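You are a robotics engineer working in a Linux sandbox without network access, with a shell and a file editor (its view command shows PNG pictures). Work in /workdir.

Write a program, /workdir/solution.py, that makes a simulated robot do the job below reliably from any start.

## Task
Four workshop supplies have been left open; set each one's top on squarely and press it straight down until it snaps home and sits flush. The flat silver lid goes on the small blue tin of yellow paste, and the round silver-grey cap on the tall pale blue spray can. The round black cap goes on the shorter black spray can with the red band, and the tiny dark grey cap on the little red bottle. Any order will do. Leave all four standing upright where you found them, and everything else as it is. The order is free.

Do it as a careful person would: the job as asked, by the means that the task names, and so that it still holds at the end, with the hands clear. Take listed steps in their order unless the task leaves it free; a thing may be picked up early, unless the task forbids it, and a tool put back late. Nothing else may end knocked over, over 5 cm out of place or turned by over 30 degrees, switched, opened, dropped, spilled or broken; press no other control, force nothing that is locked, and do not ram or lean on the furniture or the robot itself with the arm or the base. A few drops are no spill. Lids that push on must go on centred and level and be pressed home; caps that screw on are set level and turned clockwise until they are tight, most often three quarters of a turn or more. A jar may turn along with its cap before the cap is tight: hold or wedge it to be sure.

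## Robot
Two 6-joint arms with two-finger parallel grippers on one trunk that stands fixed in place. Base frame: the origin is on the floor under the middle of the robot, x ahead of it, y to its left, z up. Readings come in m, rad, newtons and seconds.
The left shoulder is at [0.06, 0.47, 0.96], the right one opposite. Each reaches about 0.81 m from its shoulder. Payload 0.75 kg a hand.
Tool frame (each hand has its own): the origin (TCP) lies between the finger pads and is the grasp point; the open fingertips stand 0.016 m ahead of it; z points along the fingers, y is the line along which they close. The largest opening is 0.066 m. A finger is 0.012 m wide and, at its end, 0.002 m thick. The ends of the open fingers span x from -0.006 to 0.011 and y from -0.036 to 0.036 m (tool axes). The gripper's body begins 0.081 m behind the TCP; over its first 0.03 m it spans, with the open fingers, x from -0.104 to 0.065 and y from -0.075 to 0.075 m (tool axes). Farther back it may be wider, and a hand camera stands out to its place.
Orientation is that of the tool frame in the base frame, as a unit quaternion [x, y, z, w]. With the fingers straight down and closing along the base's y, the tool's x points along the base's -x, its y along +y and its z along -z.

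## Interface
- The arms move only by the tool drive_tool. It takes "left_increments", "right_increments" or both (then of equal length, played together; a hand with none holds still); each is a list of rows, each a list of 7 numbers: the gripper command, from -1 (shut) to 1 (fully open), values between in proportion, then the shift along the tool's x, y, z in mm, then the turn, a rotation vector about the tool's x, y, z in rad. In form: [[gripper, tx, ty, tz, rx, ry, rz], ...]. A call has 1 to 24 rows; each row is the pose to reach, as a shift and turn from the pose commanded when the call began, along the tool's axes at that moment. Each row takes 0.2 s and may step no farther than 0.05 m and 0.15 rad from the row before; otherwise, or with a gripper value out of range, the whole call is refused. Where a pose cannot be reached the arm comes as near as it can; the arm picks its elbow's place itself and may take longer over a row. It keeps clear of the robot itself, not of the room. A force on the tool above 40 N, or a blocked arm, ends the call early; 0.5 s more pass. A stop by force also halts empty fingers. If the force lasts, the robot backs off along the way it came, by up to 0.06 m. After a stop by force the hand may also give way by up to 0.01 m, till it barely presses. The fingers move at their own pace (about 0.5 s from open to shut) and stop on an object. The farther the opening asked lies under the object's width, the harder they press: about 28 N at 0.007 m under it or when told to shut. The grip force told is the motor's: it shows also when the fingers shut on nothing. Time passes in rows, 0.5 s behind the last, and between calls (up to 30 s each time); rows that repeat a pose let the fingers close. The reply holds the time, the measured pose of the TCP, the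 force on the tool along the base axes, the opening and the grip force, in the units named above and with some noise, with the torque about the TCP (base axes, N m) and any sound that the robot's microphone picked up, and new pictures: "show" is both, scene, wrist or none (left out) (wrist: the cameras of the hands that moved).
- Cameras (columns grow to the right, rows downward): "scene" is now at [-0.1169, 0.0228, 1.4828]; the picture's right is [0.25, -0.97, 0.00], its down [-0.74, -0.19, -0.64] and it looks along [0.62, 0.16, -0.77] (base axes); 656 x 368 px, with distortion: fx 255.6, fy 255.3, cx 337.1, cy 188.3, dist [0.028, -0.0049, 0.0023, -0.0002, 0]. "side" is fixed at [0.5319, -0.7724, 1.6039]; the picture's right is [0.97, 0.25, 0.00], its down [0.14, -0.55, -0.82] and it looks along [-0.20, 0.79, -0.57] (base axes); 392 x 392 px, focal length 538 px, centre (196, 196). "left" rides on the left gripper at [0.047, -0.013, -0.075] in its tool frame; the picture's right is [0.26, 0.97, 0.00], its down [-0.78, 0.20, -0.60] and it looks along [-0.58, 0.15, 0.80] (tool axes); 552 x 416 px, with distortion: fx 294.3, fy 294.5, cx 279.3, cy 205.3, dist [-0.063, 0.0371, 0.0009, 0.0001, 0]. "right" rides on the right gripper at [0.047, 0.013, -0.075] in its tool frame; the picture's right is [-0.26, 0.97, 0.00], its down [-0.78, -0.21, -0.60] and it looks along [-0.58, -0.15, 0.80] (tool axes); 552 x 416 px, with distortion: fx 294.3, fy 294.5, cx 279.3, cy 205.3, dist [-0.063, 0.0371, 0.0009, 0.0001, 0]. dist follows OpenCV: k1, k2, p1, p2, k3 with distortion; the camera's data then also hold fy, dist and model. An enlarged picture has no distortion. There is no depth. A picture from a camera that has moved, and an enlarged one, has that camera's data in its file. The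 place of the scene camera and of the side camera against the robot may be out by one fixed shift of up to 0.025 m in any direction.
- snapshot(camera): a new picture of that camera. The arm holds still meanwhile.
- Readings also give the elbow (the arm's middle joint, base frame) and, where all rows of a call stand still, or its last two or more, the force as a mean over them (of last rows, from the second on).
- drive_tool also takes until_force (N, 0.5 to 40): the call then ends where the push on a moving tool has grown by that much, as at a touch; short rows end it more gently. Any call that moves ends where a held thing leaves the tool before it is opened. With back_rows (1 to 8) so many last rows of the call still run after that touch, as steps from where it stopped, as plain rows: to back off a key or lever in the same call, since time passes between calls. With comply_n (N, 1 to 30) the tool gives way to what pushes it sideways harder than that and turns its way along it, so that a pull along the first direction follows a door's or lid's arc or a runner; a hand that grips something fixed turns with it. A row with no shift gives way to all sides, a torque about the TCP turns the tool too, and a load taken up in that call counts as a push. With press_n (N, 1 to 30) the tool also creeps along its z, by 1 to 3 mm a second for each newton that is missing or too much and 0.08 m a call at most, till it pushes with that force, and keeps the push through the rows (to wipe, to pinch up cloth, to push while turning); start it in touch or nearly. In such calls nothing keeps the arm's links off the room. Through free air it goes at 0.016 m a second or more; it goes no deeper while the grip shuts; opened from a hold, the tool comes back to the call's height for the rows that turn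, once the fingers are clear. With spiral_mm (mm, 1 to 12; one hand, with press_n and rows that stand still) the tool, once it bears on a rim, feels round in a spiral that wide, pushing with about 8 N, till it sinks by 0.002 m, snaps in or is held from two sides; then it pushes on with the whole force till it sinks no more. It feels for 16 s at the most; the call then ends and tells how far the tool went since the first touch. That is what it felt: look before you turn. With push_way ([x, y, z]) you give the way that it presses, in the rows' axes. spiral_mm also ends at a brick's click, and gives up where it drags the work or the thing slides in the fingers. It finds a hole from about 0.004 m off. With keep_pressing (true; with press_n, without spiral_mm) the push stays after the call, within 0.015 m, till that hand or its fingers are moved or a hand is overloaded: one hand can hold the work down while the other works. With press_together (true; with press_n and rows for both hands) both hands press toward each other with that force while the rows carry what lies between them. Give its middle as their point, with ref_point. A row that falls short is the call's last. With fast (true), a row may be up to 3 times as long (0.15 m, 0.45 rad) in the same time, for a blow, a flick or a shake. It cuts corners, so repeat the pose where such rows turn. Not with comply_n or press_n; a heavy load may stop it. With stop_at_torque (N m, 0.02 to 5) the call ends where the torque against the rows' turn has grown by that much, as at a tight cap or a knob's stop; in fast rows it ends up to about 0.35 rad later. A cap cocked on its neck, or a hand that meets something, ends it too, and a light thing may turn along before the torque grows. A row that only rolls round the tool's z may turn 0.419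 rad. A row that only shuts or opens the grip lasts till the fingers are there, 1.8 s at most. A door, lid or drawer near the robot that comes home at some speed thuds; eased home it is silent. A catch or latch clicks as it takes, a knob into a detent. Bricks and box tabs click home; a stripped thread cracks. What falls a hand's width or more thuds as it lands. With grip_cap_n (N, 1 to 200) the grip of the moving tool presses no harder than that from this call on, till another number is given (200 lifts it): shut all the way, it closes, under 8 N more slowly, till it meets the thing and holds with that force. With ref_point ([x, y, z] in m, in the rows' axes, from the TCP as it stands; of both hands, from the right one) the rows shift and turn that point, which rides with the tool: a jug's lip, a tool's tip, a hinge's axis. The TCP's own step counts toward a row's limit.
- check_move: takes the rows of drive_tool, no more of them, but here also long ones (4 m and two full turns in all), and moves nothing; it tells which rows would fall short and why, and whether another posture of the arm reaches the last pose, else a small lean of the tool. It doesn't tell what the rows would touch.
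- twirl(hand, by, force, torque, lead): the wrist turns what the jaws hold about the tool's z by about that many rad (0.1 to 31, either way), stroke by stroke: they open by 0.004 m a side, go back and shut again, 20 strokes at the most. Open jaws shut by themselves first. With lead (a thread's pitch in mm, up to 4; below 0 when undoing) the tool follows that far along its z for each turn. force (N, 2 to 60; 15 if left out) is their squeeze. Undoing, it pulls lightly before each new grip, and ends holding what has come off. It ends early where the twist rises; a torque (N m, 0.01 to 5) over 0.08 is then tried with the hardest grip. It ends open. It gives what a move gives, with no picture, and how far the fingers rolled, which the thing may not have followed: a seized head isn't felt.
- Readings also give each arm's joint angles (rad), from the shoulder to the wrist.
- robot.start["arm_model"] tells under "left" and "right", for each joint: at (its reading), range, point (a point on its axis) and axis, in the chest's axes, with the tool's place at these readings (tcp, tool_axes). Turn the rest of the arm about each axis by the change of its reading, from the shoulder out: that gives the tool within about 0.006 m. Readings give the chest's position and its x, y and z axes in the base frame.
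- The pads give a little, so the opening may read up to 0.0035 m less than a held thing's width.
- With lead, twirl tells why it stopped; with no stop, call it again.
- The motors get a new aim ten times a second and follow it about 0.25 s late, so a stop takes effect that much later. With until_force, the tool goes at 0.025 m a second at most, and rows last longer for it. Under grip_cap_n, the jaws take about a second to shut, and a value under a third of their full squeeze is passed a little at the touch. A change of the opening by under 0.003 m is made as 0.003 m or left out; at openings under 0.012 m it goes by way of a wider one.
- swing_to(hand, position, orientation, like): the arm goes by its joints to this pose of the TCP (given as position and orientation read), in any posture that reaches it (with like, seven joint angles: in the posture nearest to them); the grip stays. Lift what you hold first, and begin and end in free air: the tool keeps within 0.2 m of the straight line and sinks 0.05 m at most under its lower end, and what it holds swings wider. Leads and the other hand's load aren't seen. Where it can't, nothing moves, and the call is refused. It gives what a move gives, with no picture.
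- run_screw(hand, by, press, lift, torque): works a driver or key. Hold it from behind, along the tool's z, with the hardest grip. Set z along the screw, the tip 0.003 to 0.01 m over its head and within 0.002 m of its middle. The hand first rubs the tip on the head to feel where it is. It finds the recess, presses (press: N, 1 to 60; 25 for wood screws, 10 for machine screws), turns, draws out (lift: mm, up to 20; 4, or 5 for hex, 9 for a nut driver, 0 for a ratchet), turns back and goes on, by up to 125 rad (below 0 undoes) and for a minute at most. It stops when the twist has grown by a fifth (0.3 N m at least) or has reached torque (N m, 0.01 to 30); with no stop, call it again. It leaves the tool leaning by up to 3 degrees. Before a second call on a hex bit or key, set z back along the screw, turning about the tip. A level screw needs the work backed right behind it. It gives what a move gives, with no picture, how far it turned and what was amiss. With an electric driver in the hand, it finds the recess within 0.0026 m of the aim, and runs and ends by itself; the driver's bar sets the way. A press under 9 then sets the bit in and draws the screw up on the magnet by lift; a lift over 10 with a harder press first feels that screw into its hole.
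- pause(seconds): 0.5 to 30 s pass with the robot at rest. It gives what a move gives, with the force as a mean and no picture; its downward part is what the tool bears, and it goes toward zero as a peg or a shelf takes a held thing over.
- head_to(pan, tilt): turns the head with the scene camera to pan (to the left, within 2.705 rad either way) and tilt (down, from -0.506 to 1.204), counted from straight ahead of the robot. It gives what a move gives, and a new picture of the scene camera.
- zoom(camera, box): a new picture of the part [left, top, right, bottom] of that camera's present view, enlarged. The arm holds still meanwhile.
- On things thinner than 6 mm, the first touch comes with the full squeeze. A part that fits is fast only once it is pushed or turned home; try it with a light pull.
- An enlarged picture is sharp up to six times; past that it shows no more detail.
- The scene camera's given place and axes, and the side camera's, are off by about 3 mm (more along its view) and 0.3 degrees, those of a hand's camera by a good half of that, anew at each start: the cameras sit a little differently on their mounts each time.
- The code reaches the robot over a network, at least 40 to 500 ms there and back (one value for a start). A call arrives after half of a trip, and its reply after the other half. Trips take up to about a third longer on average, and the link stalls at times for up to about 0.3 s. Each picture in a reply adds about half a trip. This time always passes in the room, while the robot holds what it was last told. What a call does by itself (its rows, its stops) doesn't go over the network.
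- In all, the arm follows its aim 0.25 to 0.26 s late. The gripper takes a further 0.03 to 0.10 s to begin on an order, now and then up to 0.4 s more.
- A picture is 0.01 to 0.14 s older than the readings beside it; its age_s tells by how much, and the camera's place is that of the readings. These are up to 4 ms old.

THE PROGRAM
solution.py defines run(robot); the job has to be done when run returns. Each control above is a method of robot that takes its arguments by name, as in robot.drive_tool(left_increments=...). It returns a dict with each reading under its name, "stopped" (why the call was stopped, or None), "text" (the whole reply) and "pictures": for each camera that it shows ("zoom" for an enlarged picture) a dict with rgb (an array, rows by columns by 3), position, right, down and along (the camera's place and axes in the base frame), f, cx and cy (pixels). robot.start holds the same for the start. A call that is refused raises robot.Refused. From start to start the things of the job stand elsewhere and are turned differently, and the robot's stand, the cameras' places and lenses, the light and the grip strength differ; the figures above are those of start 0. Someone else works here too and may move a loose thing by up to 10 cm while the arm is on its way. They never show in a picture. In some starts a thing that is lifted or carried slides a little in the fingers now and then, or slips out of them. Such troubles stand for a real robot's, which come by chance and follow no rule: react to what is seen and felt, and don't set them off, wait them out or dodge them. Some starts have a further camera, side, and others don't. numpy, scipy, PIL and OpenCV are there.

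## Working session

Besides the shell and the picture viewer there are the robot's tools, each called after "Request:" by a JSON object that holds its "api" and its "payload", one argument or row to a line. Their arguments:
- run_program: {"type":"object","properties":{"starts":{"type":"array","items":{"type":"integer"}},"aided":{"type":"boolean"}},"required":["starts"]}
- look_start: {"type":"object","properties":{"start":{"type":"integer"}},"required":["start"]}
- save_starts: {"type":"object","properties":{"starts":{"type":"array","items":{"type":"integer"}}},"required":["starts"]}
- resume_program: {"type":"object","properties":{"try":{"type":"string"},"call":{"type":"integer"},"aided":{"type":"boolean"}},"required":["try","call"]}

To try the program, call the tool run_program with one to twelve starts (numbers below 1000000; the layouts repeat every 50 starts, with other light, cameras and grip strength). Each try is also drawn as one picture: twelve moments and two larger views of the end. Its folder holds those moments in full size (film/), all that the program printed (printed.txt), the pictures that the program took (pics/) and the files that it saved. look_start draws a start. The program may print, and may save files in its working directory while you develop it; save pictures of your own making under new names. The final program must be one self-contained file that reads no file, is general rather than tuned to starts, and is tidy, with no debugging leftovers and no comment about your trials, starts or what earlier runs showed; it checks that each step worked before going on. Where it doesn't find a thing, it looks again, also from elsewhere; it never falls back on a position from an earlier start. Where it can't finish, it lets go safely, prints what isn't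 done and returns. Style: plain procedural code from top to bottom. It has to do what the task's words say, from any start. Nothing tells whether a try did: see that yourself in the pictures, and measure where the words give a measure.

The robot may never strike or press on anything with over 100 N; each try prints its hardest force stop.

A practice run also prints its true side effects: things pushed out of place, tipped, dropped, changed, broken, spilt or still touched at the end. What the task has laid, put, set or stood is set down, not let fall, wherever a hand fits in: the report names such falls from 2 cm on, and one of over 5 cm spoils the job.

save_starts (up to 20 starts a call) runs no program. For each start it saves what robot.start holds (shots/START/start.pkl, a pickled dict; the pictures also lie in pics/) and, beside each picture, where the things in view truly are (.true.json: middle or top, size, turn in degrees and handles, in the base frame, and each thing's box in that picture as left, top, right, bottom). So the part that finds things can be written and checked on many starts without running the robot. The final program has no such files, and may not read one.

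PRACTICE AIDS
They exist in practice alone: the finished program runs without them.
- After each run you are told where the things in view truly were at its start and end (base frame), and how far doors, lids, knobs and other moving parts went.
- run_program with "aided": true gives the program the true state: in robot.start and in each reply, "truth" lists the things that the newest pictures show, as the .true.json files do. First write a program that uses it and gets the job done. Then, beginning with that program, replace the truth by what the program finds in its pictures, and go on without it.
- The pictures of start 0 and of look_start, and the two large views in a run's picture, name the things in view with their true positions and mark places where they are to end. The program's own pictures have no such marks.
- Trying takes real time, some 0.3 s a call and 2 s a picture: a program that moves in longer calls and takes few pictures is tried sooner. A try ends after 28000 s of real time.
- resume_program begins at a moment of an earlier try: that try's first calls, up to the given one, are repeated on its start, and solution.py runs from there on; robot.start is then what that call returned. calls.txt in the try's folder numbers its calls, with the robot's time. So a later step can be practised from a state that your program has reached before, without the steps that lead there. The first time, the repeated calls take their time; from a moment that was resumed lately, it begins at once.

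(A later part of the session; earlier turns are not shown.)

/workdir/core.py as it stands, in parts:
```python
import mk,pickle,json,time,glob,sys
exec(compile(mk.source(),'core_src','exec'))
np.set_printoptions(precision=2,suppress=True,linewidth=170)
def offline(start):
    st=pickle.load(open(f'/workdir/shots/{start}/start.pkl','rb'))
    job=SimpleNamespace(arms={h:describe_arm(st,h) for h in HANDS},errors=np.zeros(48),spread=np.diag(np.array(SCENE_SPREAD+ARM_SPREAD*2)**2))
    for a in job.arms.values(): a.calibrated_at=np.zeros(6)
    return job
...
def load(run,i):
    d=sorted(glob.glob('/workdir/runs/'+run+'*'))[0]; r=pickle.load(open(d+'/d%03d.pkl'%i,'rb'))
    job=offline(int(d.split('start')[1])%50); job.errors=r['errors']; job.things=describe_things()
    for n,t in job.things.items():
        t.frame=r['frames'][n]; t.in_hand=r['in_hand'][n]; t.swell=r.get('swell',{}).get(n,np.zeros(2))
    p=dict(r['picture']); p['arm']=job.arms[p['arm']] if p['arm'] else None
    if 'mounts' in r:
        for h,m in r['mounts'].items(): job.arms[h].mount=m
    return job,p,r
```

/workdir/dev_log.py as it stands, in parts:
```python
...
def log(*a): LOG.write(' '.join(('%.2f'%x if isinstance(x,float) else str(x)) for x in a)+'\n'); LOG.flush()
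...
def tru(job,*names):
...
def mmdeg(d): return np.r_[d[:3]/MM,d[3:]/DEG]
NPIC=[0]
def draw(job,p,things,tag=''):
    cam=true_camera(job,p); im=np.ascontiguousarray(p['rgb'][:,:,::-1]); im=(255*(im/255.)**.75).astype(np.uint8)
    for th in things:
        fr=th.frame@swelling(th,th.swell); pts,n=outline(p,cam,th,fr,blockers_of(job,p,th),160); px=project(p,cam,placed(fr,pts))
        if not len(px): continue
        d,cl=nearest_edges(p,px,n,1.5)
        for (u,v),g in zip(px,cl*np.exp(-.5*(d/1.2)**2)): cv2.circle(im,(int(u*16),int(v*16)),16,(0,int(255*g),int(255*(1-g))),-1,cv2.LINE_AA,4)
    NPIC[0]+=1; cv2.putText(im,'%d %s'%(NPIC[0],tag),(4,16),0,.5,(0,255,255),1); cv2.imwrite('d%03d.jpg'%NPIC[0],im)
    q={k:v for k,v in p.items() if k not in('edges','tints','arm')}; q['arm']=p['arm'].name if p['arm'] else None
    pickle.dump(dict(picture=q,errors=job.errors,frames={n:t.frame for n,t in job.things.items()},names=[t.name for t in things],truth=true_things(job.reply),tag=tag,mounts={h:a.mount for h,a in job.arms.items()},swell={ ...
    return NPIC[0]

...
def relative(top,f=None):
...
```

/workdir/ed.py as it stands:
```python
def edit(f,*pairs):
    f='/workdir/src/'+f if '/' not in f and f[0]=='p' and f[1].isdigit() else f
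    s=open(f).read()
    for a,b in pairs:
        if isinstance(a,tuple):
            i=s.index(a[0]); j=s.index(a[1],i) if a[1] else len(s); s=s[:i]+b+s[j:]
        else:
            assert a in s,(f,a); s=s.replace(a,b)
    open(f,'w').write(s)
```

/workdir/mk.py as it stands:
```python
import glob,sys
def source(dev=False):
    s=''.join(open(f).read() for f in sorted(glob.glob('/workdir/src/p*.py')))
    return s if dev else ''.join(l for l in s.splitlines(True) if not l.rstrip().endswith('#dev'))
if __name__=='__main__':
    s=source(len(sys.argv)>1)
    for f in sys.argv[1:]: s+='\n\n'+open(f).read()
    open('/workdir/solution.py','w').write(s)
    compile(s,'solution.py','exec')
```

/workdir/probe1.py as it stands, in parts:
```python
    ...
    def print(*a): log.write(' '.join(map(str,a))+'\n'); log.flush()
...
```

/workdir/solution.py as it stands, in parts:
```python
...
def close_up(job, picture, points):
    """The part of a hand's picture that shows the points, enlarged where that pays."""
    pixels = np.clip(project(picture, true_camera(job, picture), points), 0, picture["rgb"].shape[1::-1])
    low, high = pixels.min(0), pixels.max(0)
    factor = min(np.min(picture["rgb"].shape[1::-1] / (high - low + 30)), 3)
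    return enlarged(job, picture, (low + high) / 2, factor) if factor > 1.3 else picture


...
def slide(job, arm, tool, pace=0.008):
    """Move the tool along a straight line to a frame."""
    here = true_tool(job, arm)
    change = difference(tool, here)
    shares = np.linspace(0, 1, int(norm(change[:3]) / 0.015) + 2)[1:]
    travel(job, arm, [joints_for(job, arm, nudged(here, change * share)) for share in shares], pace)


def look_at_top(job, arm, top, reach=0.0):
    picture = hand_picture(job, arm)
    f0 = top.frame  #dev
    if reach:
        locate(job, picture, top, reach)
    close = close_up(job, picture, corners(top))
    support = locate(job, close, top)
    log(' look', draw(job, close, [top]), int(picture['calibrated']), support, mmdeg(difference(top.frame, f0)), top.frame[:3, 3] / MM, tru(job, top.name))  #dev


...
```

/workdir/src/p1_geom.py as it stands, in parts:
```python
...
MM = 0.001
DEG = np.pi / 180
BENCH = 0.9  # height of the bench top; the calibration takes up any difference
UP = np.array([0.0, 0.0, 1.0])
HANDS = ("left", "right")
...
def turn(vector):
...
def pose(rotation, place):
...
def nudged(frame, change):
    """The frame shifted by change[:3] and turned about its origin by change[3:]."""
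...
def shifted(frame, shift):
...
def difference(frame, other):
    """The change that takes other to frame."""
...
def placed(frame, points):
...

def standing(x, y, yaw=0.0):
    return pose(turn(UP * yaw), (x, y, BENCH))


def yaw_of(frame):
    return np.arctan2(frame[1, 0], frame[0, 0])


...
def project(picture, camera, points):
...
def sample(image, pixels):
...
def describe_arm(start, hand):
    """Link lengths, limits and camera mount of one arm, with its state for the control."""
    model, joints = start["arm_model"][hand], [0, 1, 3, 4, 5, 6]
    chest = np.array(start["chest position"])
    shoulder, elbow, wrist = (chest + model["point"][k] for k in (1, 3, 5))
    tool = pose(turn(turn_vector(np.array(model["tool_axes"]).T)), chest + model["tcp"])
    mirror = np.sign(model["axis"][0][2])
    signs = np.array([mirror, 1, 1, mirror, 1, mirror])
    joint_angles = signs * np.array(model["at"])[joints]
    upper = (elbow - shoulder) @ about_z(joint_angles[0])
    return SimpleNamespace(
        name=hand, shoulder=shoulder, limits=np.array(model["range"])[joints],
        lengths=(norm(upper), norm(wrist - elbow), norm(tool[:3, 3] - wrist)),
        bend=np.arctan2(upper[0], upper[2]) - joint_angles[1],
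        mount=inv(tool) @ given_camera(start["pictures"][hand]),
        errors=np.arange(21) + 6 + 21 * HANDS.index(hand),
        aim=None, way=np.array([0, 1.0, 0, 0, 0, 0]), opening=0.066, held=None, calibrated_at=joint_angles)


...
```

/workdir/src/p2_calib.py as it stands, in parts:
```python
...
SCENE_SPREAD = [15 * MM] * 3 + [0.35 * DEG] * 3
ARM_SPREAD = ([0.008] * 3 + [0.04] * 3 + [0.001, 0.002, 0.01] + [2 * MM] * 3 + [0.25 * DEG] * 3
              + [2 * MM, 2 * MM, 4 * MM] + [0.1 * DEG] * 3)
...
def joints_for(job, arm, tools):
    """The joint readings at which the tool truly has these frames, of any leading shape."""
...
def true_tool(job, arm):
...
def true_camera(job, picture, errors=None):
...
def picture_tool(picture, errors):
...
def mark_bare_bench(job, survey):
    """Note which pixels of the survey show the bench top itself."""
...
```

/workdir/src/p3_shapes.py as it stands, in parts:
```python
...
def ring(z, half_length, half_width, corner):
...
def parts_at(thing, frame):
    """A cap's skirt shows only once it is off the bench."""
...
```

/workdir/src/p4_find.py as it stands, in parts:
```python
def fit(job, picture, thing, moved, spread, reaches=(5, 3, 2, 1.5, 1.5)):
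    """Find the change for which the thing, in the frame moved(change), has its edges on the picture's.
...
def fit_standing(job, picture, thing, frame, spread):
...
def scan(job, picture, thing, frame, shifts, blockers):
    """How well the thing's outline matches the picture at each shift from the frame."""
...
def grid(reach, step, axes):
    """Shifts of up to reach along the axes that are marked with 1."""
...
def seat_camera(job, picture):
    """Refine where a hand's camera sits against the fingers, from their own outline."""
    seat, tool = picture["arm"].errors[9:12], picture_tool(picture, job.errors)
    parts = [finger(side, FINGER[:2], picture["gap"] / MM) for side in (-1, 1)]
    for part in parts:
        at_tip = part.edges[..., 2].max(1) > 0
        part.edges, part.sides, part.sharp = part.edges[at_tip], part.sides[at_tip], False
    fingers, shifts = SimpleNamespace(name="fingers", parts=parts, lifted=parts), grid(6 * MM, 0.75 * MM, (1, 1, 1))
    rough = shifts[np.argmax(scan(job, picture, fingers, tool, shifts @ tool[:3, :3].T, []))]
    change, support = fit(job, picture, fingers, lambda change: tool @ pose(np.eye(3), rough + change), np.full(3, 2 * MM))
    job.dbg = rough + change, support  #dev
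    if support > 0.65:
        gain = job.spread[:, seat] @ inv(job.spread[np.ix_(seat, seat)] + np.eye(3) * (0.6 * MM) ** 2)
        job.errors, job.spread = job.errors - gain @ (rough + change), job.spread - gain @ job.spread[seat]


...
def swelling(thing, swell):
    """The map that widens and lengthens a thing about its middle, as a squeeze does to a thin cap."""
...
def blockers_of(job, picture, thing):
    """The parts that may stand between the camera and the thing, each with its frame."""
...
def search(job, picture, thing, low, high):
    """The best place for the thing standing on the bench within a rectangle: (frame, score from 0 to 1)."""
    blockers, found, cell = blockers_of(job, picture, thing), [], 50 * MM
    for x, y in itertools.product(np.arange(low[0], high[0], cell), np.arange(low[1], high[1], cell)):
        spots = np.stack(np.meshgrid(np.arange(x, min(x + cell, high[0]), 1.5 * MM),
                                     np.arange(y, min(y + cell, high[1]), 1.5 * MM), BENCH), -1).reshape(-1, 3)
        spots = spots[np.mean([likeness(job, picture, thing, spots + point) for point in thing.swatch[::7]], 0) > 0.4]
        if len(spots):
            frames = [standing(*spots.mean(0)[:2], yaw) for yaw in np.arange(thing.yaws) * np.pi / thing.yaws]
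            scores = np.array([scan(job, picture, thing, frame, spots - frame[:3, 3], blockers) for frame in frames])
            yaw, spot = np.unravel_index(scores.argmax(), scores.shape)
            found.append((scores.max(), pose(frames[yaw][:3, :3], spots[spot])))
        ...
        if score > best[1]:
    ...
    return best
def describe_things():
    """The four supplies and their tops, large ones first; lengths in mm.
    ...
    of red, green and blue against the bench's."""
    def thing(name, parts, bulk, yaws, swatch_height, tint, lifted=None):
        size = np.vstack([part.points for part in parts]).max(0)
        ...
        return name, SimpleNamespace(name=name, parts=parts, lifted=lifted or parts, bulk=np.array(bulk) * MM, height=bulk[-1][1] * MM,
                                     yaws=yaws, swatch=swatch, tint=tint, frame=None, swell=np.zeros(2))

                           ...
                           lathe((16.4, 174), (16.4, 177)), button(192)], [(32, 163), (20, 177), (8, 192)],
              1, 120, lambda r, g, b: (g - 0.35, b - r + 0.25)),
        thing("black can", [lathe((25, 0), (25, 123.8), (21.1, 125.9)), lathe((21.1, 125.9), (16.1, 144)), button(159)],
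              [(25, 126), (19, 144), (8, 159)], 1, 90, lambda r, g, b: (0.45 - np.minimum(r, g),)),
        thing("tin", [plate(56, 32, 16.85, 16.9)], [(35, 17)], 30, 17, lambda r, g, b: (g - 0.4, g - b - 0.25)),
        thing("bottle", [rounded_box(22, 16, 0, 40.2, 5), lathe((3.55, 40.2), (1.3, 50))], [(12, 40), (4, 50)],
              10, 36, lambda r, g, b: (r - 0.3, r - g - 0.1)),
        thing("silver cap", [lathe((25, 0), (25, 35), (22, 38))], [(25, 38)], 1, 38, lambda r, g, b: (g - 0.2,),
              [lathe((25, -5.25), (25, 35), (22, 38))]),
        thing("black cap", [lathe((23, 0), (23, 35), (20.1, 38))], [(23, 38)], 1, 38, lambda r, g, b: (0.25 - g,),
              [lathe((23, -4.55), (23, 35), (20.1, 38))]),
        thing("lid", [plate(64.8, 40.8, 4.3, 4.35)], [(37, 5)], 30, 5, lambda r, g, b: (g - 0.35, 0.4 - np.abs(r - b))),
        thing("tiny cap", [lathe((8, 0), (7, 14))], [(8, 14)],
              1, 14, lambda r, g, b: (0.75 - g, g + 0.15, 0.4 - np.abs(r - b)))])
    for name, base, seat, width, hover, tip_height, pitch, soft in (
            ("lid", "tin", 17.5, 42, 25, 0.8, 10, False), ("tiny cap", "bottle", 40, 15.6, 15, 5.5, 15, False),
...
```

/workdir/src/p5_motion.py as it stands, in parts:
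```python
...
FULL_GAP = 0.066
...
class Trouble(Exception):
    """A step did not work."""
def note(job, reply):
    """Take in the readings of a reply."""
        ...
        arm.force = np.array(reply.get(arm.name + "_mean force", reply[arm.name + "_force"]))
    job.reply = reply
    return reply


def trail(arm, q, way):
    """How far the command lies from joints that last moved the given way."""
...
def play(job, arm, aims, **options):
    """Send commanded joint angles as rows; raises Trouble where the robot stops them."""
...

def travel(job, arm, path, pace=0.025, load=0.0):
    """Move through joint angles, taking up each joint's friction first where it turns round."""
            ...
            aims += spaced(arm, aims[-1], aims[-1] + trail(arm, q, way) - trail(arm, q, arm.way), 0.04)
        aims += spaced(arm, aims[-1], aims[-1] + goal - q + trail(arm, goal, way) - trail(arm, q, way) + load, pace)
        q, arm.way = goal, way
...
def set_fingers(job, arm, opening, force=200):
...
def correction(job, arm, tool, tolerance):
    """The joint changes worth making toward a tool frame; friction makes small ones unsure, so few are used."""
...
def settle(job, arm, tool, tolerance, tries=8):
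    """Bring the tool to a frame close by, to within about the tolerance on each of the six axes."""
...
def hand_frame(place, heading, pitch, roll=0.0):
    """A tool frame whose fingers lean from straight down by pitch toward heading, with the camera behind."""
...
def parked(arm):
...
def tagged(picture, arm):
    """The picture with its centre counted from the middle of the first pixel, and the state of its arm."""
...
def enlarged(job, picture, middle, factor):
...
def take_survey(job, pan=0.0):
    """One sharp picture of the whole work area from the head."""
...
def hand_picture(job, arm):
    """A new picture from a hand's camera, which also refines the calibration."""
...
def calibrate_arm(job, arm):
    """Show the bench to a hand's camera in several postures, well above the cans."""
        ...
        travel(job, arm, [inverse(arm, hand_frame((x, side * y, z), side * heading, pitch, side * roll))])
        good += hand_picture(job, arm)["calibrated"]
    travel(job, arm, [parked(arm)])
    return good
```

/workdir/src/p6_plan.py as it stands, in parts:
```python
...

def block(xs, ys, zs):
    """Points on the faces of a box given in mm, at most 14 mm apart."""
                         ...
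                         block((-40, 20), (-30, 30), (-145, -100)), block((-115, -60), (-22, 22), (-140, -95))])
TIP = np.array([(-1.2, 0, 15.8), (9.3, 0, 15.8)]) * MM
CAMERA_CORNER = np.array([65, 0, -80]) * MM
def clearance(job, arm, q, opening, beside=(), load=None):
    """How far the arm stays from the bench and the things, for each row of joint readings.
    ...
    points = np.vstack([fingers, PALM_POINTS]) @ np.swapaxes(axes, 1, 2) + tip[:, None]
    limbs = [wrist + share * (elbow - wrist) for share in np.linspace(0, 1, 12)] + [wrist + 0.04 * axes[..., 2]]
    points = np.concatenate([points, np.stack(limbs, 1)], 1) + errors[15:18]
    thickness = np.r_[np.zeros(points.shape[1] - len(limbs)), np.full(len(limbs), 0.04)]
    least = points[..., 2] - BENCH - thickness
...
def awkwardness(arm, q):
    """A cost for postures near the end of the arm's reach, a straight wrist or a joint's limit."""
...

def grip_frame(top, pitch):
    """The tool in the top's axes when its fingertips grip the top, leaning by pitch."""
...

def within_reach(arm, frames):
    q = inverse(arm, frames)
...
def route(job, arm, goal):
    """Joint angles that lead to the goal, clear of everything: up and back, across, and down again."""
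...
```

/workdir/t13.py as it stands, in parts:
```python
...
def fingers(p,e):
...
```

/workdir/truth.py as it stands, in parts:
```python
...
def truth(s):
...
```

```bash
cd /workdir && python - <<'E'
from ed import edit
edit('p1_geom.py',('''def standing(x, y, yaw=0.0):
    return pose(turn(UP * yaw), (x, y, BENCH))


def yaw_of(frame):
    return np.arctan2(frame[1, 0], frame[0, 0])
''','''def standing(x, y, yaw=0.0, height=0.0):
    return pose(turn(UP * yaw), (x, y, BENCH + height))


def yaw_of(frame):
    return np.arctan2(frame[1, 0], frame[0, 0])


def upright(frame, rise=0.0, turned=0.0):
    """The level frame straight above this one, turned against it."""
    return pose(turn(UP * (yaw_of(frame) + turned)), frame[:3, 3] + UP * rise)
'''))
edit('p4_find.py',('grid(6 * MM, 0.75 * MM','grid(7.5 * MM, 0.75 * MM'),
('''np.arange(y, min(y + cell, high[1]), 1.5 * MM), BENCH), -1)''','''np.arange(y, min(y + cell, high[1]), 1.5 * MM), BENCH + thing.level), -1)'''),
('standing(*spots.mean(0)[:2], yaw) for','standing(*spots.mean(0)[:2], yaw, thing.level) for'),
('The best place for the thing standing on the bench within','The best place for the thing, standing at its level over the bench, within'),
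('''def thing(name, parts, bulk, yaws, swatch_height, tint, lifted=None):''','''def thing(name, parts, bulk, yaws, least_score, swatch_height, tint, lifted=None):'''),
('yaws=yaws, swatch=swatch, tint=tint, frame=None, swell=np.zeros(2))','yaws=yaws, least_score=least_score, swatch=swatch, tint=tint,\n                                     frame=None, level=0.0, swell=np.zeros(2))'),
('1, 120, lambda','1, 0.47, 120, lambda'),('1, 90, lambda','1, 0.46, 90, lambda'),('30, 17, lambda','30, 0.8, 17, lambda'),('10, 36, lambda','10, 0.57, 36, lambda'),
('[(25, 38)], 1, 38,','[(25, 38)], 1, 0.52, 38,'),('[(23, 38)], 1, 38,','[(23, 38)], 1, 0.52, 38,'),('30, 5, lambda','30, 0.78, 5, lambda'),('1, 14, lambda','1, 0.6, 14, lambda'),
(('    for name, base, seat, width',None),'''    for name, base, seat, shoulder, width, hover, tip_height, pitch, soft in (
            ("lid", "tin", 17.5, 0, 42, 25, 1.1, 10, False), ("tiny cap", "bottle", 40, 40.2, 15.6, 15, 5.5, 15, False),
            ("black cap", "black can", 139, 125, 46, 10, 18, 30, True), ("silver cap", "blue can", 172, 167, 50, 10, 18, 30, True)):
        vars(things[name]).update(base=things[base], seat=seat * MM, shoulder=shoulder * MM, width=width * MM, hover=hover * MM,
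                                  tip_height=tip_height * MM, pitch=pitch * DEG, soft=soft, done=False, tries=0)
    return things
'''))
edit('p5_motion.py',
('''    job.reply = reply
    return reply''','''    job.reply = reply
    job.snapped |= "snap" in reply.get("heard", "")
    if reply.get("heard") or reply.get("stopped"): log('   EVENT', reply["time_s"], reply.get("heard"), reply.get("stopped"), [a.gap for a in job.arms.values()])  #dev
    return reply'''),
('def travel(job, arm, path, pace=0.025, load=0.0):','def travel(job, arm, path, pace=0.025):'),(' + load, pace)',', pace)'),
('''        good += hand_picture(job, arm)["calibrated"]
    travel(job, arm, [parked(arm)])
    return good''','''        picture = hand_picture(job, arm)
        seat_camera(job, picture)
        log('  seat', job.dbg[0] / MM, job.dbg[1], picture["calibrated"])  #dev
        good += picture["calibrated"]
    travel(job, arm, [parked(arm)])
    if good < 2:
        raise Trouble("the %s hand's camera does not recognise the bench" % arm.name)'''))
edit('p6_plan.py',
('''    limbs = [wrist + share * (elbow - wrist) for share in np.linspace(0, 1, 12)] + [wrist + 0.04 * axes[..., 2]]
''','''    limbs = [wrist + 0.04 * axes[..., 2]] + [wrist + share * (elbow - wrist) for share in np.linspace(0, 1, len(LIMB_RADII) - 1)]
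'''),
('np.full(len(limbs), 0.04)]','LIMB_RADII]'),
('TIP = np.array([(-1.2','LIMB_RADII = np.array([38, 36, 36, 36, 34, 28, 24, 24, 24, 24, 30, 40, 40]) * MM  # from the hand to the elbow\nTIP = np.array([(-1.2'),
(('def grip_frame(','def within_reach('),'''def grip_frame(top, pitch, pushing=False):
    """The tool in the top's axes when its fingertips, leaning by pitch, grip the top or push on its middle."""
    axes = hand_frame((0, 0, 0), 0, pitch)
    tips = placed(axes, TIP)
    lowest = tips[tips[:, 2].argmin()]
    if pushing:
        return shifted(axes, UP * top.height - lowest - (tips.mean(0) - lowest) * (1, 0, 0) * np.exp(-abs(pitch) / (8 * DEG)))
    contact = lowest + (tips.mean(0) - lowest) * np.cos(pitch) ** 2
    rise = max(top.tip_height - lowest[2], top.soft * (9 * MM - placed(axes, CAMERA_CORNER)[2]))
    return shifted(axes, (2 * MM * np.sin(pitch) - contact[0], 0, min(rise, top.height - 8 * MM * top.soft - lowest[2])))


def opening_for(top):
    return min(top.width + 14 * MM, FULL_GAP)


def best_heading(job, arm, top, grip, spot, heights, load):
    """The best way for the hand to come straight down over a spot on the bench: (cost, heading of the top's axes)."""
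    ways = np.arange(72) * np.pi / 36 if top.yaws == 1 else yaw_of(spot) + np.array([0, np.pi])
    q = joints_for(job, arm, [[standing(*spot[:2, 3], way, height) @ grip for height in heights] for way in ways])
    costs = awkwardness(arm, q).max(1) + np.abs(q[:, 0, 3] - q[:, -1, 3])
    possible = np.isfinite(costs)
    if possible.any():
        beside = (top, top.base) if heights[0] else (top,)
        room = clearance(job, arm, q[possible].reshape(-1, 6), opening_for(top), beside, load).reshape(-1, len(heights)).min(1)
        costs[possible] += np.where(room < 3 * MM, np.inf, np.maximum(25 * MM - room, 0) ** 2 / (10 * MM) ** 2)
        job.room = dict(zip(ways[possible], room))  #dev
    return costs.min(), ways[costs.argmin()]


def taking_heading(job, arm, top, grip):
    return best_heading(job, arm, top, grip, top.frame, (top.level, top.level + top.height + 5 * MM), None)


def setting_heading(job, arm, top, grip):
    return best_heading(job, arm, top, grip, top.base.frame, (top.seat, top.base.height + top.hover), (top, inv(grip)))


def plan_grip(job, top, purpose):
    """The best hand, grip and heading with which to "set" the top on, "move" it to a better place or "push" it home."""
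    best = SimpleNamespace(cost=np.inf)
    offsets = (0, -22 * MM, 22 * MM) if purpose == "move" and top.yaws > 1 else (0,)
    for arm, pitch, offset in itertools.product(job.arms.values(), np.arange(-42, 73, 3) * DEG, offsets):
        grip = shifted(grip_frame(top, pitch, purpose == "push"), (offset, 0, 0))
        cost = 2 * (pitch - top.pitch) ** 2 + 4 * (pitch < 0) + (offset != 0)
        if cost < best.cost and purpose == "set":
            cost += setting_heading(job, arm, top, grip)[0]
        if cost < best.cost:
            taking, heading = taking_heading(job, arm, top, grip)
            if cost + 0.6 * taking < best.cost:
                best = SimpleNamespace(cost=cost + 0.6 * taking, arm=arm, grip=grip, heading=heading)
                best.pitch = pitch  #dev
    return best


def free_spot(job, arm, top):
    """A frame on bare bench, clear of the other things and handy for its base, at which a held top can be set down."""
    others = [thing for thing in job.things.values() if thing is not top and thing.frame is not None]
    base = top.frame if top.base.frame is None else top.base.frame
    camera, best, least = true_camera(job, job.survey), None, np.inf
    for x, y in itertools.product(np.arange(*WORK_AREA[:, 0], 0.03), np.arange(*WORK_AREA[:, 1], 0.04)):
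        spot = standing(x, y, yaw_of(base))
        around = project(job.survey, camera, placed(spot, ring(0, 1, 1, 1) * np.tile([0.02, 0.045], 16)[:, None]))
        room = min(norm(thing.frame[:2, 3] - (x, y)) - 0.3 * thing.height for thing in others)
        cost = 10 * norm(base[:2, 3] - (x, y)) + 10 * x
        if cost < least and room > 80 * MM and sample(job.survey["bare"], around[None]).mean() > 0.95:
            setting, heading = best_heading(job, arm, top, inv(top.in_hand), spot, (0, 20 * MM), (top, top.in_hand))
            if cost + setting < least:
                best, least = standing(x, y, heading), cost + setting
    return best


'''),
('def block(','WORK_AREA = np.array([(0.3, -0.6), (0.8, 0.6)])\n\n\ndef block('))
E
cat > src/p7_hand.py <<'E'


# ---------------------------------------------------------------- close work

PAD_GIVE = 0.4 * MM
CARRYING_GRIP = 8  # N; a harder grip squashes the thin caps
HELD_SPREAD = np.array([2 * MM, 1 * MM, 2 * MM, 1.5 * DEG, 4 * DEG, 1.5 * DEG, 0.008, 0.015])
CLOSE_SPREAD = np.array([5 * MM, 5 * MM, 1 * MM, 0.3 * DEG, 0.3 * DEG, 5 * DEG])
ROUGH = np.array([1.2 * MM] * 3 + [1 * DEG] * 3)
FINE = np.array([0.5 * MM] * 3 + [0.6 * DEG] * 3)
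PRESSING = np.array([0.5 * MM, 0.5 * MM, 0.4 * MM, 0.7 * DEG, 0.7 * DEG, 0.7 * DEG])


def corners(thing):
    return placed(thing.frame, np.vstack([part.points for part in parts_at(thing, thing.frame)]))


def close_up(job, picture, points):
    """The part of a hand's picture that shows the points, enlarged where that pays."""
    pixels = np.clip(project(picture, true_camera(job, picture), points), 0, picture["rgb"].shape[1::-1])
    low, high = pixels.min(0), pixels.max(0)
    factor = min(np.min(picture["rgb"].shape[1::-1] / (high - low + 30)), 3)
    return enlarged(job, picture, (low + high) / 2, factor) if factor > 1.3 else picture


def locate(job, picture, thing, least, reach=0.0):
    """Refine the place of a standing thing, which may be off by reach; False if too few of its edges agree."""
    frame = standing(*thing.frame[:2, 3], yaw_of(thing.frame), thing.level)
    if reach:
        shifts = grid(reach, 1 * MM, (1, 1, 0))
        scores = scan(job, picture, thing, frame, shifts, blockers_of(job, picture, thing))
        frame = shifted(frame, shifts[np.argmax(scores - 3 * norm(shifts, axis=1))])
    frame, support = fit_standing(job, picture, thing, frame, CLOSE_SPREAD)
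    job.dbg = '%.2f' % support, mmdeg(difference(frame, thing.frame))  #dev
    if support > least:
        thing.frame = frame
    return support > least


def fit_held(job, picture, top, in_hand):
    """How the top sits in the fingers, starting from a guess: (share of edges that agree, frame in the hand, swell)."""
    tool = picture_tool(picture, job.errors)
    swell = np.array([min((picture["gap"] + PAD_GIVE) / top.width - 1, 0) * top.soft, 0])

    def moved(change):
        return tool @ nudged(np.eye(4), change[:6]) @ in_hand @ swelling(top, swell + change[6:])

    change, support = fit(job, picture, top, moved, HELD_SPREAD, (12, 8, 5, 3, 2, 1.5, 1.5))
    return support, nudged(np.eye(4), change[:6]) @ in_hand, swell + change[6:]


def slid_guesses(job, picture, top):
    """The likeliest frames in the hand for a top that may have slid or swung between the fingers."""
    tool, shifts, guesses = picture_tool(picture, job.errors), grid(14 * MM, 1 * MM, (1, 0, 1)), []
    for swing in np.arange(-30, 31, 10) * DEG:
        in_hand = shifted(pose(turn((0, swing, 0)), (0, 0, 0)) @ shifted(top.in_hand, -TIP.mean(0)), TIP.mean(0))
        frame = tool @ in_hand @ swelling(top, top.swell)
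        scores = scan(job, picture, top, frame, shifts @ tool[:3, :3].T, blockers_of(job, picture, top))
        guesses.append((scores.max(), shifted(in_hand, shifts[scores.argmax()])))
    return [in_hand for _, in_hand in sorted(guesses, key=lambda guess: -guess[0])[:3]]


def holds(arm):
    return arm.held is not None and 0.75 * arm.held.width < arm.gap < arm.held.width + 4 * MM


def look_at_top(job, arm, top, reach=0.0):
    picture = hand_picture(job, arm)
    if reach:
        locate(job, picture, top, 0.4, reach)
    close = close_up(job, picture, corners(top))
    seen = locate(job, close, top, 0.5)
    log(' look', draw(job, close, [top]), int(picture['calibrated']), *job.dbg, top.frame[:3, 3] / MM, tru(job, top.name))  #dev
    if not seen:
        raise Trouble("the %s is not where it was" % top.name)


def look_at_held(job, arm, top, with_base=False):
    """Measure how the top sits in the fingers and, if asked, where its base stands; True if the base shows well."""
    picture = hand_picture(job, arm)
    if not holds(arm):
        log(' lost', draw(job, picture, []), arm.gap / MM, tru(job, top.name))  #dev
        raise Trouble("the %s is not in the fingers" % top.name)
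    top.frame = true_tool(job, arm) @ top.in_hand
    points = corners(top)
    if with_base:
        below = corners(top.base)
        points = np.vstack([points, below[below[:, 2] > BENCH + top.seat - 45 * MM]])
    close = close_up(job, picture, points)
    support, in_hand, swell = fit_held(job, close, top, top.in_hand)
    s0 = support  #dev
    if support < 0.9 * top.support:
        others = [fit_held(job, close, top, guess) for guess in slid_guesses(job, picture, top)]
        support, in_hand, swell = max([(support + 0.03, in_hand, swell)] + others, key=lambda found: found[0])
    slip = mmdeg(difference(in_hand, top.in_hand)); job.dbg = ()  #dev
    if support < 0.45:
        log(' unseen', draw(job, picture, [top]), s0, support, arm.gap / MM, tru(job, top.name))  #dev
        raise Trouble("the %s cannot be made out in the fingers" % top.name)
    top.support, top.in_hand, top.swell, top.frame = support, in_hand, swell, true_tool(job, arm) @ in_hand
    seen = with_base and locate(job, close, top.base, 0.35)
    log(' held', draw(job, close, [top, top.base] if with_base else [top]), int(picture['calibrated']), s0, support, 'slip', slip, 'base', *job.dbg, 'REL', relative(top), 'sw', top.swell * 100, 'gap %.1f' % (arm.gap / MM), tru(job, top.name, top.base.name))  #dev
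    return seen


def go(job, arm, goal):
    for via, pace in zip(route(job, arm, goal), (0.015, 0.025, 0.012)):
        if np.abs(via - arm.q).max() > 0.005:
            travel(job, arm, [via], pace)


def slide(job, arm, tool, pace=0.008):
    """Move the tool along a straight line to a frame."""
    here = true_tool(job, arm)
    change = difference(tool, here)
    shares = np.linspace(0, 1, int(norm(change[:3]) / 0.015) + 2)[1:]
    travel(job, arm, [joints_for(job, arm, nudged(here, change * share)) for share in shares], pace)


def rise(job, arm, height):
    slide(job, arm, shifted(true_tool(job, arm), UP * height))


def ease(job, arm):
    """Take the push off whatever the hand bears on."""
    play(job, arm, [arm.q + trail(arm, arm.q, arm.way)] * 2)


def let_go(job, arm, top):
    ease(job, arm)
    arm.held, top.swell = None, np.zeros(2)
    set_fingers(job, arm, opening_for(top))
    rise(job, arm, top.height + 8 * MM)


def pick_up(job, top, plan):
    arm, turned = plan.arm, plan.heading - yaw_of(top.frame)

    def over(height):
        return upright(top.frame, height, turned) @ plan.grip

    arm.opening = opening_for(top)
    go(job, arm, joints_for(job, arm, over(top.height + 15 * MM)))
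    log(' route', job.dbg)  #dev
    look_at_top(job, arm, top, 12 * MM)
    for height, tolerance in ((top.height - top.tip_height + 6 * MM, ROUGH), (2.5 * MM, FINE)):
        slide(job, arm, over(height), 0.006)
        settle(job, arm, over(height), tolerance)
        look_at_top(job, arm, top)
    settle(job, arm, over(0), FINE, 3)
    log(' off', mmdeg(difference(true_tool(job, arm), over(0))), 'F', arm.force)  #dev
    set_fingers(job, arm, 0, CARRYING_GRIP if top.height > 6 * MM else 200)
    top.in_hand, top.support, arm.held = inv(true_tool(job, arm)) @ upright(top.frame, 0, turned), 0.75, top
    top.in_hand[1, 3] = 0
    look_at_held(job, arm, top)
    rise(job, arm, 20 * MM + (top.base.height - top.level) * (top.level > 0))
    top.level = 0.0
    look_at_held(job, arm, top)


def put_down(job, arm, top):
    spot = free_spot(job, arm, top)
    if spot is None:
        raise Trouble("there is no room to set the %s down" % top.name)
    go(job, arm, joints_for(job, arm, shifted(spot, UP * 20 * MM) @ inv(top.in_hand)))
    lowest = placed(inv(top.in_hand), TIP)[:, 2].min()
    for height in (8 * MM, 1 * MM):
        slide(job, arm, shifted(spot, UP * (height + max(1 * MM - lowest, 0))) @ inv(top.in_hand), 0.005)
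    top.frame = spot
    let_go(job, arm, top)


def press(job, arm, top, over):
    """Push straight down in small steps, keeping the top centred and level, until it snaps home or will not."""
    job.snapped = False
    for _ in range(30):
        tool = true_tool(job, arm)
        height = (tool @ top.in_hand)[2, 3] - top.base.frame[2, 3]
        log('   step', relative(top, tool @ top.in_hand), 'F', arm.force, 'lead', (arm.aim - arm.q) / MM, 'gap %.1f' % (arm.gap / MM))  #dev
        if (job.snapped or height < top.seat - 5 * MM or arm.force[2] > 30
                or placed(tool, TIP)[:, 2].min() < BENCH + top.shoulder + 0.5 * MM):
            break
        travel(job, arm, [arm.q + correction(job, arm, over(height - 1.5 * MM), PRESSING)], 0.003)
    top.done = job.snapped


def put_on(job, arm, top):
    base = top.base
    cost, heading = setting_heading(job, arm, top, inv(top.in_hand))
    if not np.isfinite(cost):
        raise Trouble("the %s cannot be set on as it is held" % top.name)
    turned = heading - yaw_of(base.frame)

    def over(height):
        return upright(base.frame, height, turned) @ inv(top.in_hand)

    go(job, arm, joints_for(job, arm, over(base.height + top.hover + 8 * MM)))
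    log(' route', job.dbg)  #dev
    log(' head', search(job, take_survey(job), base, base.frame[:2, 3] - 0.012, base.frame[:2, 3] + 0.012)[1])  #dev
    if not look_at_held(job, arm, top, True) and not find(job, take_survey(job), base, 12 * MM):
        raise Trouble("the %s is not where it was" % base.name)
    for height in np.linspace(base.height + top.hover, top.seat + 7 * MM, 3):
        settle(job, arm, over((true_tool(job, arm) @ top.in_hand)[2, 3] - base.frame[2, 3] - 1 * MM), ROUGH, 2)
        slide(job, arm, over(height), 0.005)
        settle(job, arm, over(height), FINE * (1, 1, 3, 1, 1, 1))
        look_at_held(job, arm, top, True)
    set_fingers(job, arm, 0)
    look_at_held(job, arm, top, True)
    settle(job, arm, over(top.seat + 6 * MM), FINE * (1, 1, 3, 1, 1, 1))
    press(job, arm, top, over)
    top.level, top.frame = top.seat, upright(base.frame, top.seat)
    let_go(job, arm, top)
    log(' end', draw(job, hand_picture(job, arm), [top, base]), top.done, tru(job, top.name, base.name))  #dev


def push_home(job, top, plan):
    """Press a top that lies loose on its base with the shut fingertips."""
    arm, turned = plan.arm, plan.heading - yaw_of(top.frame)

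    def over(height):
        return upright(top.base.frame, height, turned) @ plan.grip

    arm.opening = opening_for(top)
    go(job, arm, joints_for(job, arm, over(top.seat + 25 * MM)))
    look_at_top(job, arm, top, 8 * MM)
    top.in_hand, top.base.frame = inv(plan.grip), standing(*top.frame[:2, 3], yaw_of(top.frame))
    set_fingers(job, arm, 0)
    slide(job, arm, over(top.seat + 7 * MM), 0.005)
    settle(job, arm, over(top.seat + 7 * MM), FINE)
    press(job, arm, top, over)
    ease(job, arm)
    rise(job, arm, 25 * MM)
    log(' pushed', draw(job, hand_picture(job, arm), [top, top.base]), top.done, tru(job, top.name, top.base.name))  #dev
E
cat > src/p8_main.py <<'E'


# ---------------------------------------------------------------- the job

MOST_TRIES = 6  # for each top


def find(job, picture, thing, reach=None):
    """Look for a thing within reach of where it was, or anywhere; True if it is there."""
    low, high = WORK_AREA if reach is None else (thing.frame[:2, 3] - reach, thing.frame[:2, 3] + reach)
    frame, score = search(job, picture, thing, low, high)
    found = score > thing.least_score * (0.7 if reach and reach < 20 * MM else 1)
    job.found.append('%s%s/%s:%.2f%s' % (thing.name[:7], '^' * (thing.level > 0), reach and int(reach / MM), score, '' if found else '!'))  #dev
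    if found:
        thing.frame = frame
    return found


def find_on_base(job, picture, top):
    """Look for a top on its base; one that has snapped on may have been moved together with it."""
    known, top.frame, top.level = top.frame, upright(top.base.frame, top.seat), top.seat
    if find(job, picture, top, 10 * MM) or top.done and find(job, picture, top, 110 * MM):
        top.base.frame = standing(*top.frame[:2, 3], yaw_of(top.frame if top.yaws > 1 else top.base.frame))
    else:
        top.frame, top.level, top.done = known, 0.0, False


def find_things(job):
    """Bring the places of all things up to date; one that does not show has no frame."""
    picture, held = take_survey(job), [arm.held for arm in job.arms.values()]
    job.found = []  #dev
    for top in job.tops:
        if top.tries and top.base.frame is not None and not any(top is other for other in held):
            find_on_base(job, picture, top)
    settled = held + [thing for top in job.tops if top.level for thing in (top, top.base)]
    for thing in job.things.values():
        if not any(thing is other for other in settled):
            if not (thing.frame is not None and find(job, picture, thing, 10 * MM) or find(job, picture, thing)):
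                thing.frame = None
    log('FOUND', draw(job, picture, [t for t in job.things.values() if t.frame is not None]), *job.found)  #dev


def work_on(job):
    """Take the next step of the job; False if there is none left that can be taken."""
    for arm in job.arms.values():
        if arm.held:
            top = arm.held
            top.tries += 1
            look_at_held(job, arm, top)
            if (top.base.frame is not None and top.tries <= MOST_TRIES
                    and np.isfinite(setting_heading(job, arm, top, inv(top.in_hand))[0])):
                put_on(job, arm, top)
            else:
                put_down(job, arm, top)
            return True
    tops = [top for top in job.tops if not top.done and top.tries < MOST_TRIES and top.frame is not None and top.base.frame is not None]
    for top, purpose in [(top, "push" if top.level else "set") for top in tops] + [(top, "move") for top in tops if not top.level]:
        plan = plan_grip(job, top, purpose)
        if np.isfinite(plan.cost):
            log('==', top.name, purpose, plan.arm.name, 'pitch %.0f head %.0f cost %.1f t %.0f' % (plan.pitch / DEG, plan.heading / DEG, plan.cost, job.reply["time_s"]))  #dev
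            top.tries += 1
            if purpose == "push":
                push_home(job, top, plan)
            else:
                pick_up(job, top, plan)
                (put_on if purpose == "set" else put_down)(job, plan.arm, top)
            return True
    return False


def withdraw(job, arm, upset):
    """Park an arm; after a trouble it first frees itself and rises."""
    if upset and np.abs(arm.q - parked(arm)).max() > 0.1:
        if not holds(arm):
            set_fingers(job, arm, opening_for(arm.held) if arm.held else arm.opening)
            arm.held = None
        rise(job, arm, 40 * MM)
    go(job, arm, parked(arm))


def run(robot):
    things = describe_things()
    job = SimpleNamespace(robot=robot, arms={hand: describe_arm(robot.start, hand) for hand in HANDS}, things=things,
                          tops=[things[name] for name in ("lid", "tiny cap", "black cap", "silver cap")], snapped=False,
                          errors=np.zeros(48), spread=np.diag(np.square(SCENE_SPREAD + 2 * ARM_SPREAD)))
    note(job, robot.start)
    for arm in job.arms.values():
        arm.aim = arm.q
        seat_camera(job, tagged(robot.start["pictures"][arm.name], arm))
    for arm in job.arms.values():
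        travel(job, arm, [parked(arm)])
    job.survey = take_survey(job)
    mark_bare_bench(job, job.survey)
    for arm in job.arms.values():
        calibrate_arm(job, arm)
    for _ in range(4 * MOST_TRIES + 4):
        find_things(job)
        try:
            if not work_on(job):
                break
            upset = False
        except Trouble as trouble:
            print(trouble)
            log('TROUBLE', trouble, job.reply["time_s"], [a.gap for a in job.arms.values()])  #dev
            upset = True
        for arm in job.arms.values():
            withdraw(job, arm, upset)
    for top in job.tops:
        print("The %s is %s the %s." % (top.name, "on" if top.done else "NOT fast on", top.base.name))
    log('END', [top.done for top in job.tops], job.reply["time_s"], time.process_time())  #dev
E
python - <<'E'
from ed import edit
edit('/workdir/dev_log.py',("    NPIC[0]+=1;","    if im.shape[1]>1000: im=cv2.resize(im,None,fx=.6,fy=.6,interpolation=cv2.INTER_AREA)\n    NPIC[0]+=1;"),
("if k not in('edges','tints','arm')}","if k not in('edges','tints','arm','covered')}"),
("swell={n:t.swell","level={n:t.level for n,t in job.things.items()},swell={n:t.swell"))
edit('/workdir/core.py',("exec(compile(mk.source(),","log=lambda *a:None\nexec(compile(mk.source(),"),
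("    for a in job.arms.values(): a.calibrated_at","    job.snapped=False; job.found=[]\n    for a in job.arms.values(): a.calibrated_at"),
("t.swell=r.get('swell',{}).get(n,np.zeros(2))","t.swell=r.get('swell',{}).get(n,np.zeros(2)); t.level=r.get('level',{}).get(n,0.)"))
E
cat > t18.py <<'E'
import mk
from core import *
exec(compile(mk.source(True),'core_src','exec'))
from truth import truth
for s in ([int(a) for a in sys.argv[1:]] or range(30)):
    job=offline(s); job.things=describe_things(); tr=truth(s); o='%2d'%s; t=time.time()
    for n,th in job.things.items(): th.frame=standing(*tr[n][:2],tr[n][2]*DEG)
    for n in ('lid','tiny cap','black cap','silver cap'):
        top=job.things[n]; p=plan_grip(job,top,'set'); m=' '
        if not np.isfinite(p.cost): p=plan_grip(job,top,'move'); m='M'
        o+=' |%s%s p%3.0f h%4.0f c%4.1f'%(m,p.arm.name[0],p.pitch/DEG,(p.heading/DEG+180)%360-180,p.cost) if np.isfinite(p.cost) else ' |         NONE      '
        top.frame=shifted(top.base.frame,UP*top.seat); top.level=top.seat
        p=plan_grip(job,top,'push'); o+=' %s%2.0f %3.1f'%(p.arm.name[0],p.pitch/DEG,p.cost) if np.isfinite(p.cost) else ' NONE   '
    print(o,'%.1f'%(time.time()-t))
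E
python t18.py
```

```text
 0 | r p 33 h  90 c 0.5 r30 0.4 | l p 15 h -30 c 0.0 l15 0.0 | l p 30 h -40 c 0.0 l30 0.0 | l p 51 h  30 c 0.3 l54 0.4 2.7
 1 | r p 12 h  90 c 0.0 r 9 0.0 | l p 15 h -25 c 0.0 l15 0.0 | l p 45 h  35 c 0.2 l48 0.2 | l p 45 h  25 c 0.2 l51 0.3 2.0
 2 | r p 30 h  90 c 0.4 r12 0.0 | l p 15 h -10 c 2.6 l15 1.5 | l p 30 h -25 c 0.0 l30 0.0 | l p 39 h  50 c 0.1 l42 0.1 2.8
 3 | r p 24 h -90 c 0.1 r24 0.1 | l p 18 h  25 c 0.0 l15 0.0 | l p 42 h -40 c 0.1 l45 0.2 | r p 48 h -45 c 0.2 r51 0.3 2.3
 4 | r p 12 h -90 c 0.0 r12 0.0 | l p 15 h -35 c 0.0 l15 0.0 | l p 51 h-125 c 0.3 l54 0.4 | r p 57 h -25 c 0.5 r60 0.6 2.3
 5 |Ml p 33 h -90 c 3.0 r30 0.5 | l p 15 h -20 c 0.0 l15 0.0 | l p 30 h -35 c 0.0 l33 0.0 | r p 42 h  50 c 0.1 r48 0.2 2.9
 6 | r p  9 h -90 c 0.0 r 9 0.0 | l p 18 h-110 c 0.1 l15 0.0 | l p 30 h  60 c 0.0 l30 0.0 | l p 48 h  30 c 0.2 l51 0.3 3.4
 7 | r p 27 h  90 c 0.4 r27 0.2 | l p 30 h -45 c 0.1 l30 0.2 | r p 60 h -20 c 3.4 r69 1.4 | r p 45 h -50 c 0.2 r48 0.2 1.3
 8 | r p 15 h  90 c 0.0 r 9 0.0 | l p 15 h -20 c 0.0 l15 0.0 | l p 36 h-165 c 0.0 l39 0.1 | l p 54 h  40 c 0.4 l60 0.6 2.5
 9 |Mr p 27 h -90 c 0.5 NONE    | l p 18 h -40 c 0.0 l15 0.0 | l p 33 h -45 c 0.0 l39 0.0 | r p 30 h  50 c 0.0 r30 0.0 3.0
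10 | l p 18 h -90 c 0.1 l15 0.0 | l p 15 h -60 c 0.0 l15 0.0 | l p 30 h 100 c 0.0 l30 0.0 | l p 42 h  15 c 0.2 l48 0.2 3.8
11 | r p 45 h  90 c 1.6 r48 1.2 | l p 15 h -40 c 0.0 l15 0.0 | l p 39 h-135 c 0.1 l45 0.1 | l p 57 h-115 c 1.1 l63 0.8 2.5
12 | r p  9 h -90 c 0.0 r 9 0.0 | l p 15 h -45 c 0.0 l15 0.0 | l p 39 h-130 c 0.1 l42 0.1 | r p 42 h -40 c 0.2 r48 0.2 2.4
13 | r p  9 h -90 c 0.0 r 9 0.0 | l p 15 h -35 c 0.0 l15 0.0 | l p 45 h-125 c 0.2 l48 0.2 | r p 57 h -25 c 0.6 r63 0.7 2.3
14 | r p 24 h  90 c 0.1 r24 0.1 | l p 15 h -35 c 0.0 l15 0.0 | l p 51 h-125 c 0.3 l54 0.4 | r p 57 h -20 c 0.5 r60 0.6 2.4
15 | r p  9 h -90 c 0.0 r 9 0.0 | l p 30 h  50 c 0.2 l18 0.0 | l p 30 h  60 c 0.0 l30 0.0 | l p 57 h  30 c 0.8 l63 0.8 3.3
16 | r p  9 h  90 c 0.0 r 9 0.0 | l p 15 h  15 c 0.0 l15 0.0 | l p 30 h 100 c 0.0 l30 0.0 | l p 51 h  40 c 0.3 l54 0.4 4.0
17 | r p 48 h  90 c 1.6 r45 1.2 | l p 15 h -35 c 0.0 l15 0.0 | l p 45 h  30 c 0.2 l48 0.2 | r p 60 h 115 c 1.4 r66 1.0 1.7
18 | r p 21 h  90 c 0.7 r24 0.1 | l p 33 h-170 c 0.3 l36 0.3 | l p 39 h-130 c 0.1 l42 0.1 | l p 57 h  35 c 0.7 l63 0.7 1.4
19 | r p  9 h -90 c 0.0 r 9 0.0 | l p 18 h -40 c 0.0 l15 0.0 | l p 42 h  35 c 0.2 l48 0.2 | r p 54 h -30 c 0.4 r57 0.5 1.8
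20 | r p 48 h  90 c 1.7 r51 1.2 | l p 15 h 120 c 0.0 l15 0.0 | l p 54 h-115 c 0.5 l57 0.6 | r p 69 h 100 c 3.0 r72 1.3 2.2
21 | r p 21 h  90 c 0.1 r21 0.1 | l p 15 h -25 c 0.0 l15 0.0 | l p 30 h -40 c 0.0 l30 0.0 | l p 33 h -50 c 0.0 l39 0.1 2.9
22 |Mr p  9 h -90 c 0.0 r51 3.3 | l p 15 h -35 c 0.0 l15 0.0 | l p 39 h  40 c 0.1 l45 0.1 | r p 60 h -20 c 1.6 r66 1.0 2.5
23 | r p  9 h -90 c 0.0 r 9 0.0 | l p 15 h -50 c 0.0 l15 0.0 | r p 48 h -30 c 2.3 r51 1.0 | r p 30 h  40 c 0.0 r36 0.0 3.0
24 | r p 15 h  90 c 0.0 r 9 0.0 | l p 39 h-120 c 0.4 l39 0.4 | l p 48 h  30 c 0.3 l51 0.3 | r p 69 h  -5 c 2.8 r72 1.3 1.1
25 | r p 15 h  90 c 0.0 r15 0.0 | l p 15 h -30 c 0.0 l15 0.0 | l p 36 h-130 c 0.1 l42 0.1 | l p 63 h-115 c 2.6 l69 1.2 2.4
26 | r p 18 h -90 c 0.1 r18 0.0 | l p 15 h -40 c 0.0 l15 0.0 | l p 30 h -50 c 0.0 l36 0.0 | r p 48 h -25 c 0.2 r51 0.3 2.4
27 | r p 18 h -90 c 0.1 r18 0.0 | l p 15 h -35 c 0.0 l15 0.0 | l p 36 h -45 c 0.0 l39 0.1 | l p 57 h   0 c 0.6 l60 0.6 1.9
28 | r p 33 h -90 c 1.8 r 9 0.0 | l p 27 h -90 c 0.3 l15 0.0 | l p 36 h  10 c 0.1 l39 0.1 | r p 57 h -40 c 0.7 r63 0.7 2.4
29 | r p 15 h  90 c 0.1 r 9 0.0 | l p 24 h -80 c 0.1 l15 0.0 | l p 36 h -35 c 0.1 l39 0.1 | r p 42 h 135 c 0.1 r48 0.2 2.5
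```

```bash
cd /workdir && python mk.py dev_log.py && python -m pyflakes solution.py 2>&1 | head
```

```text
python3.13: No module named pyflakes
```

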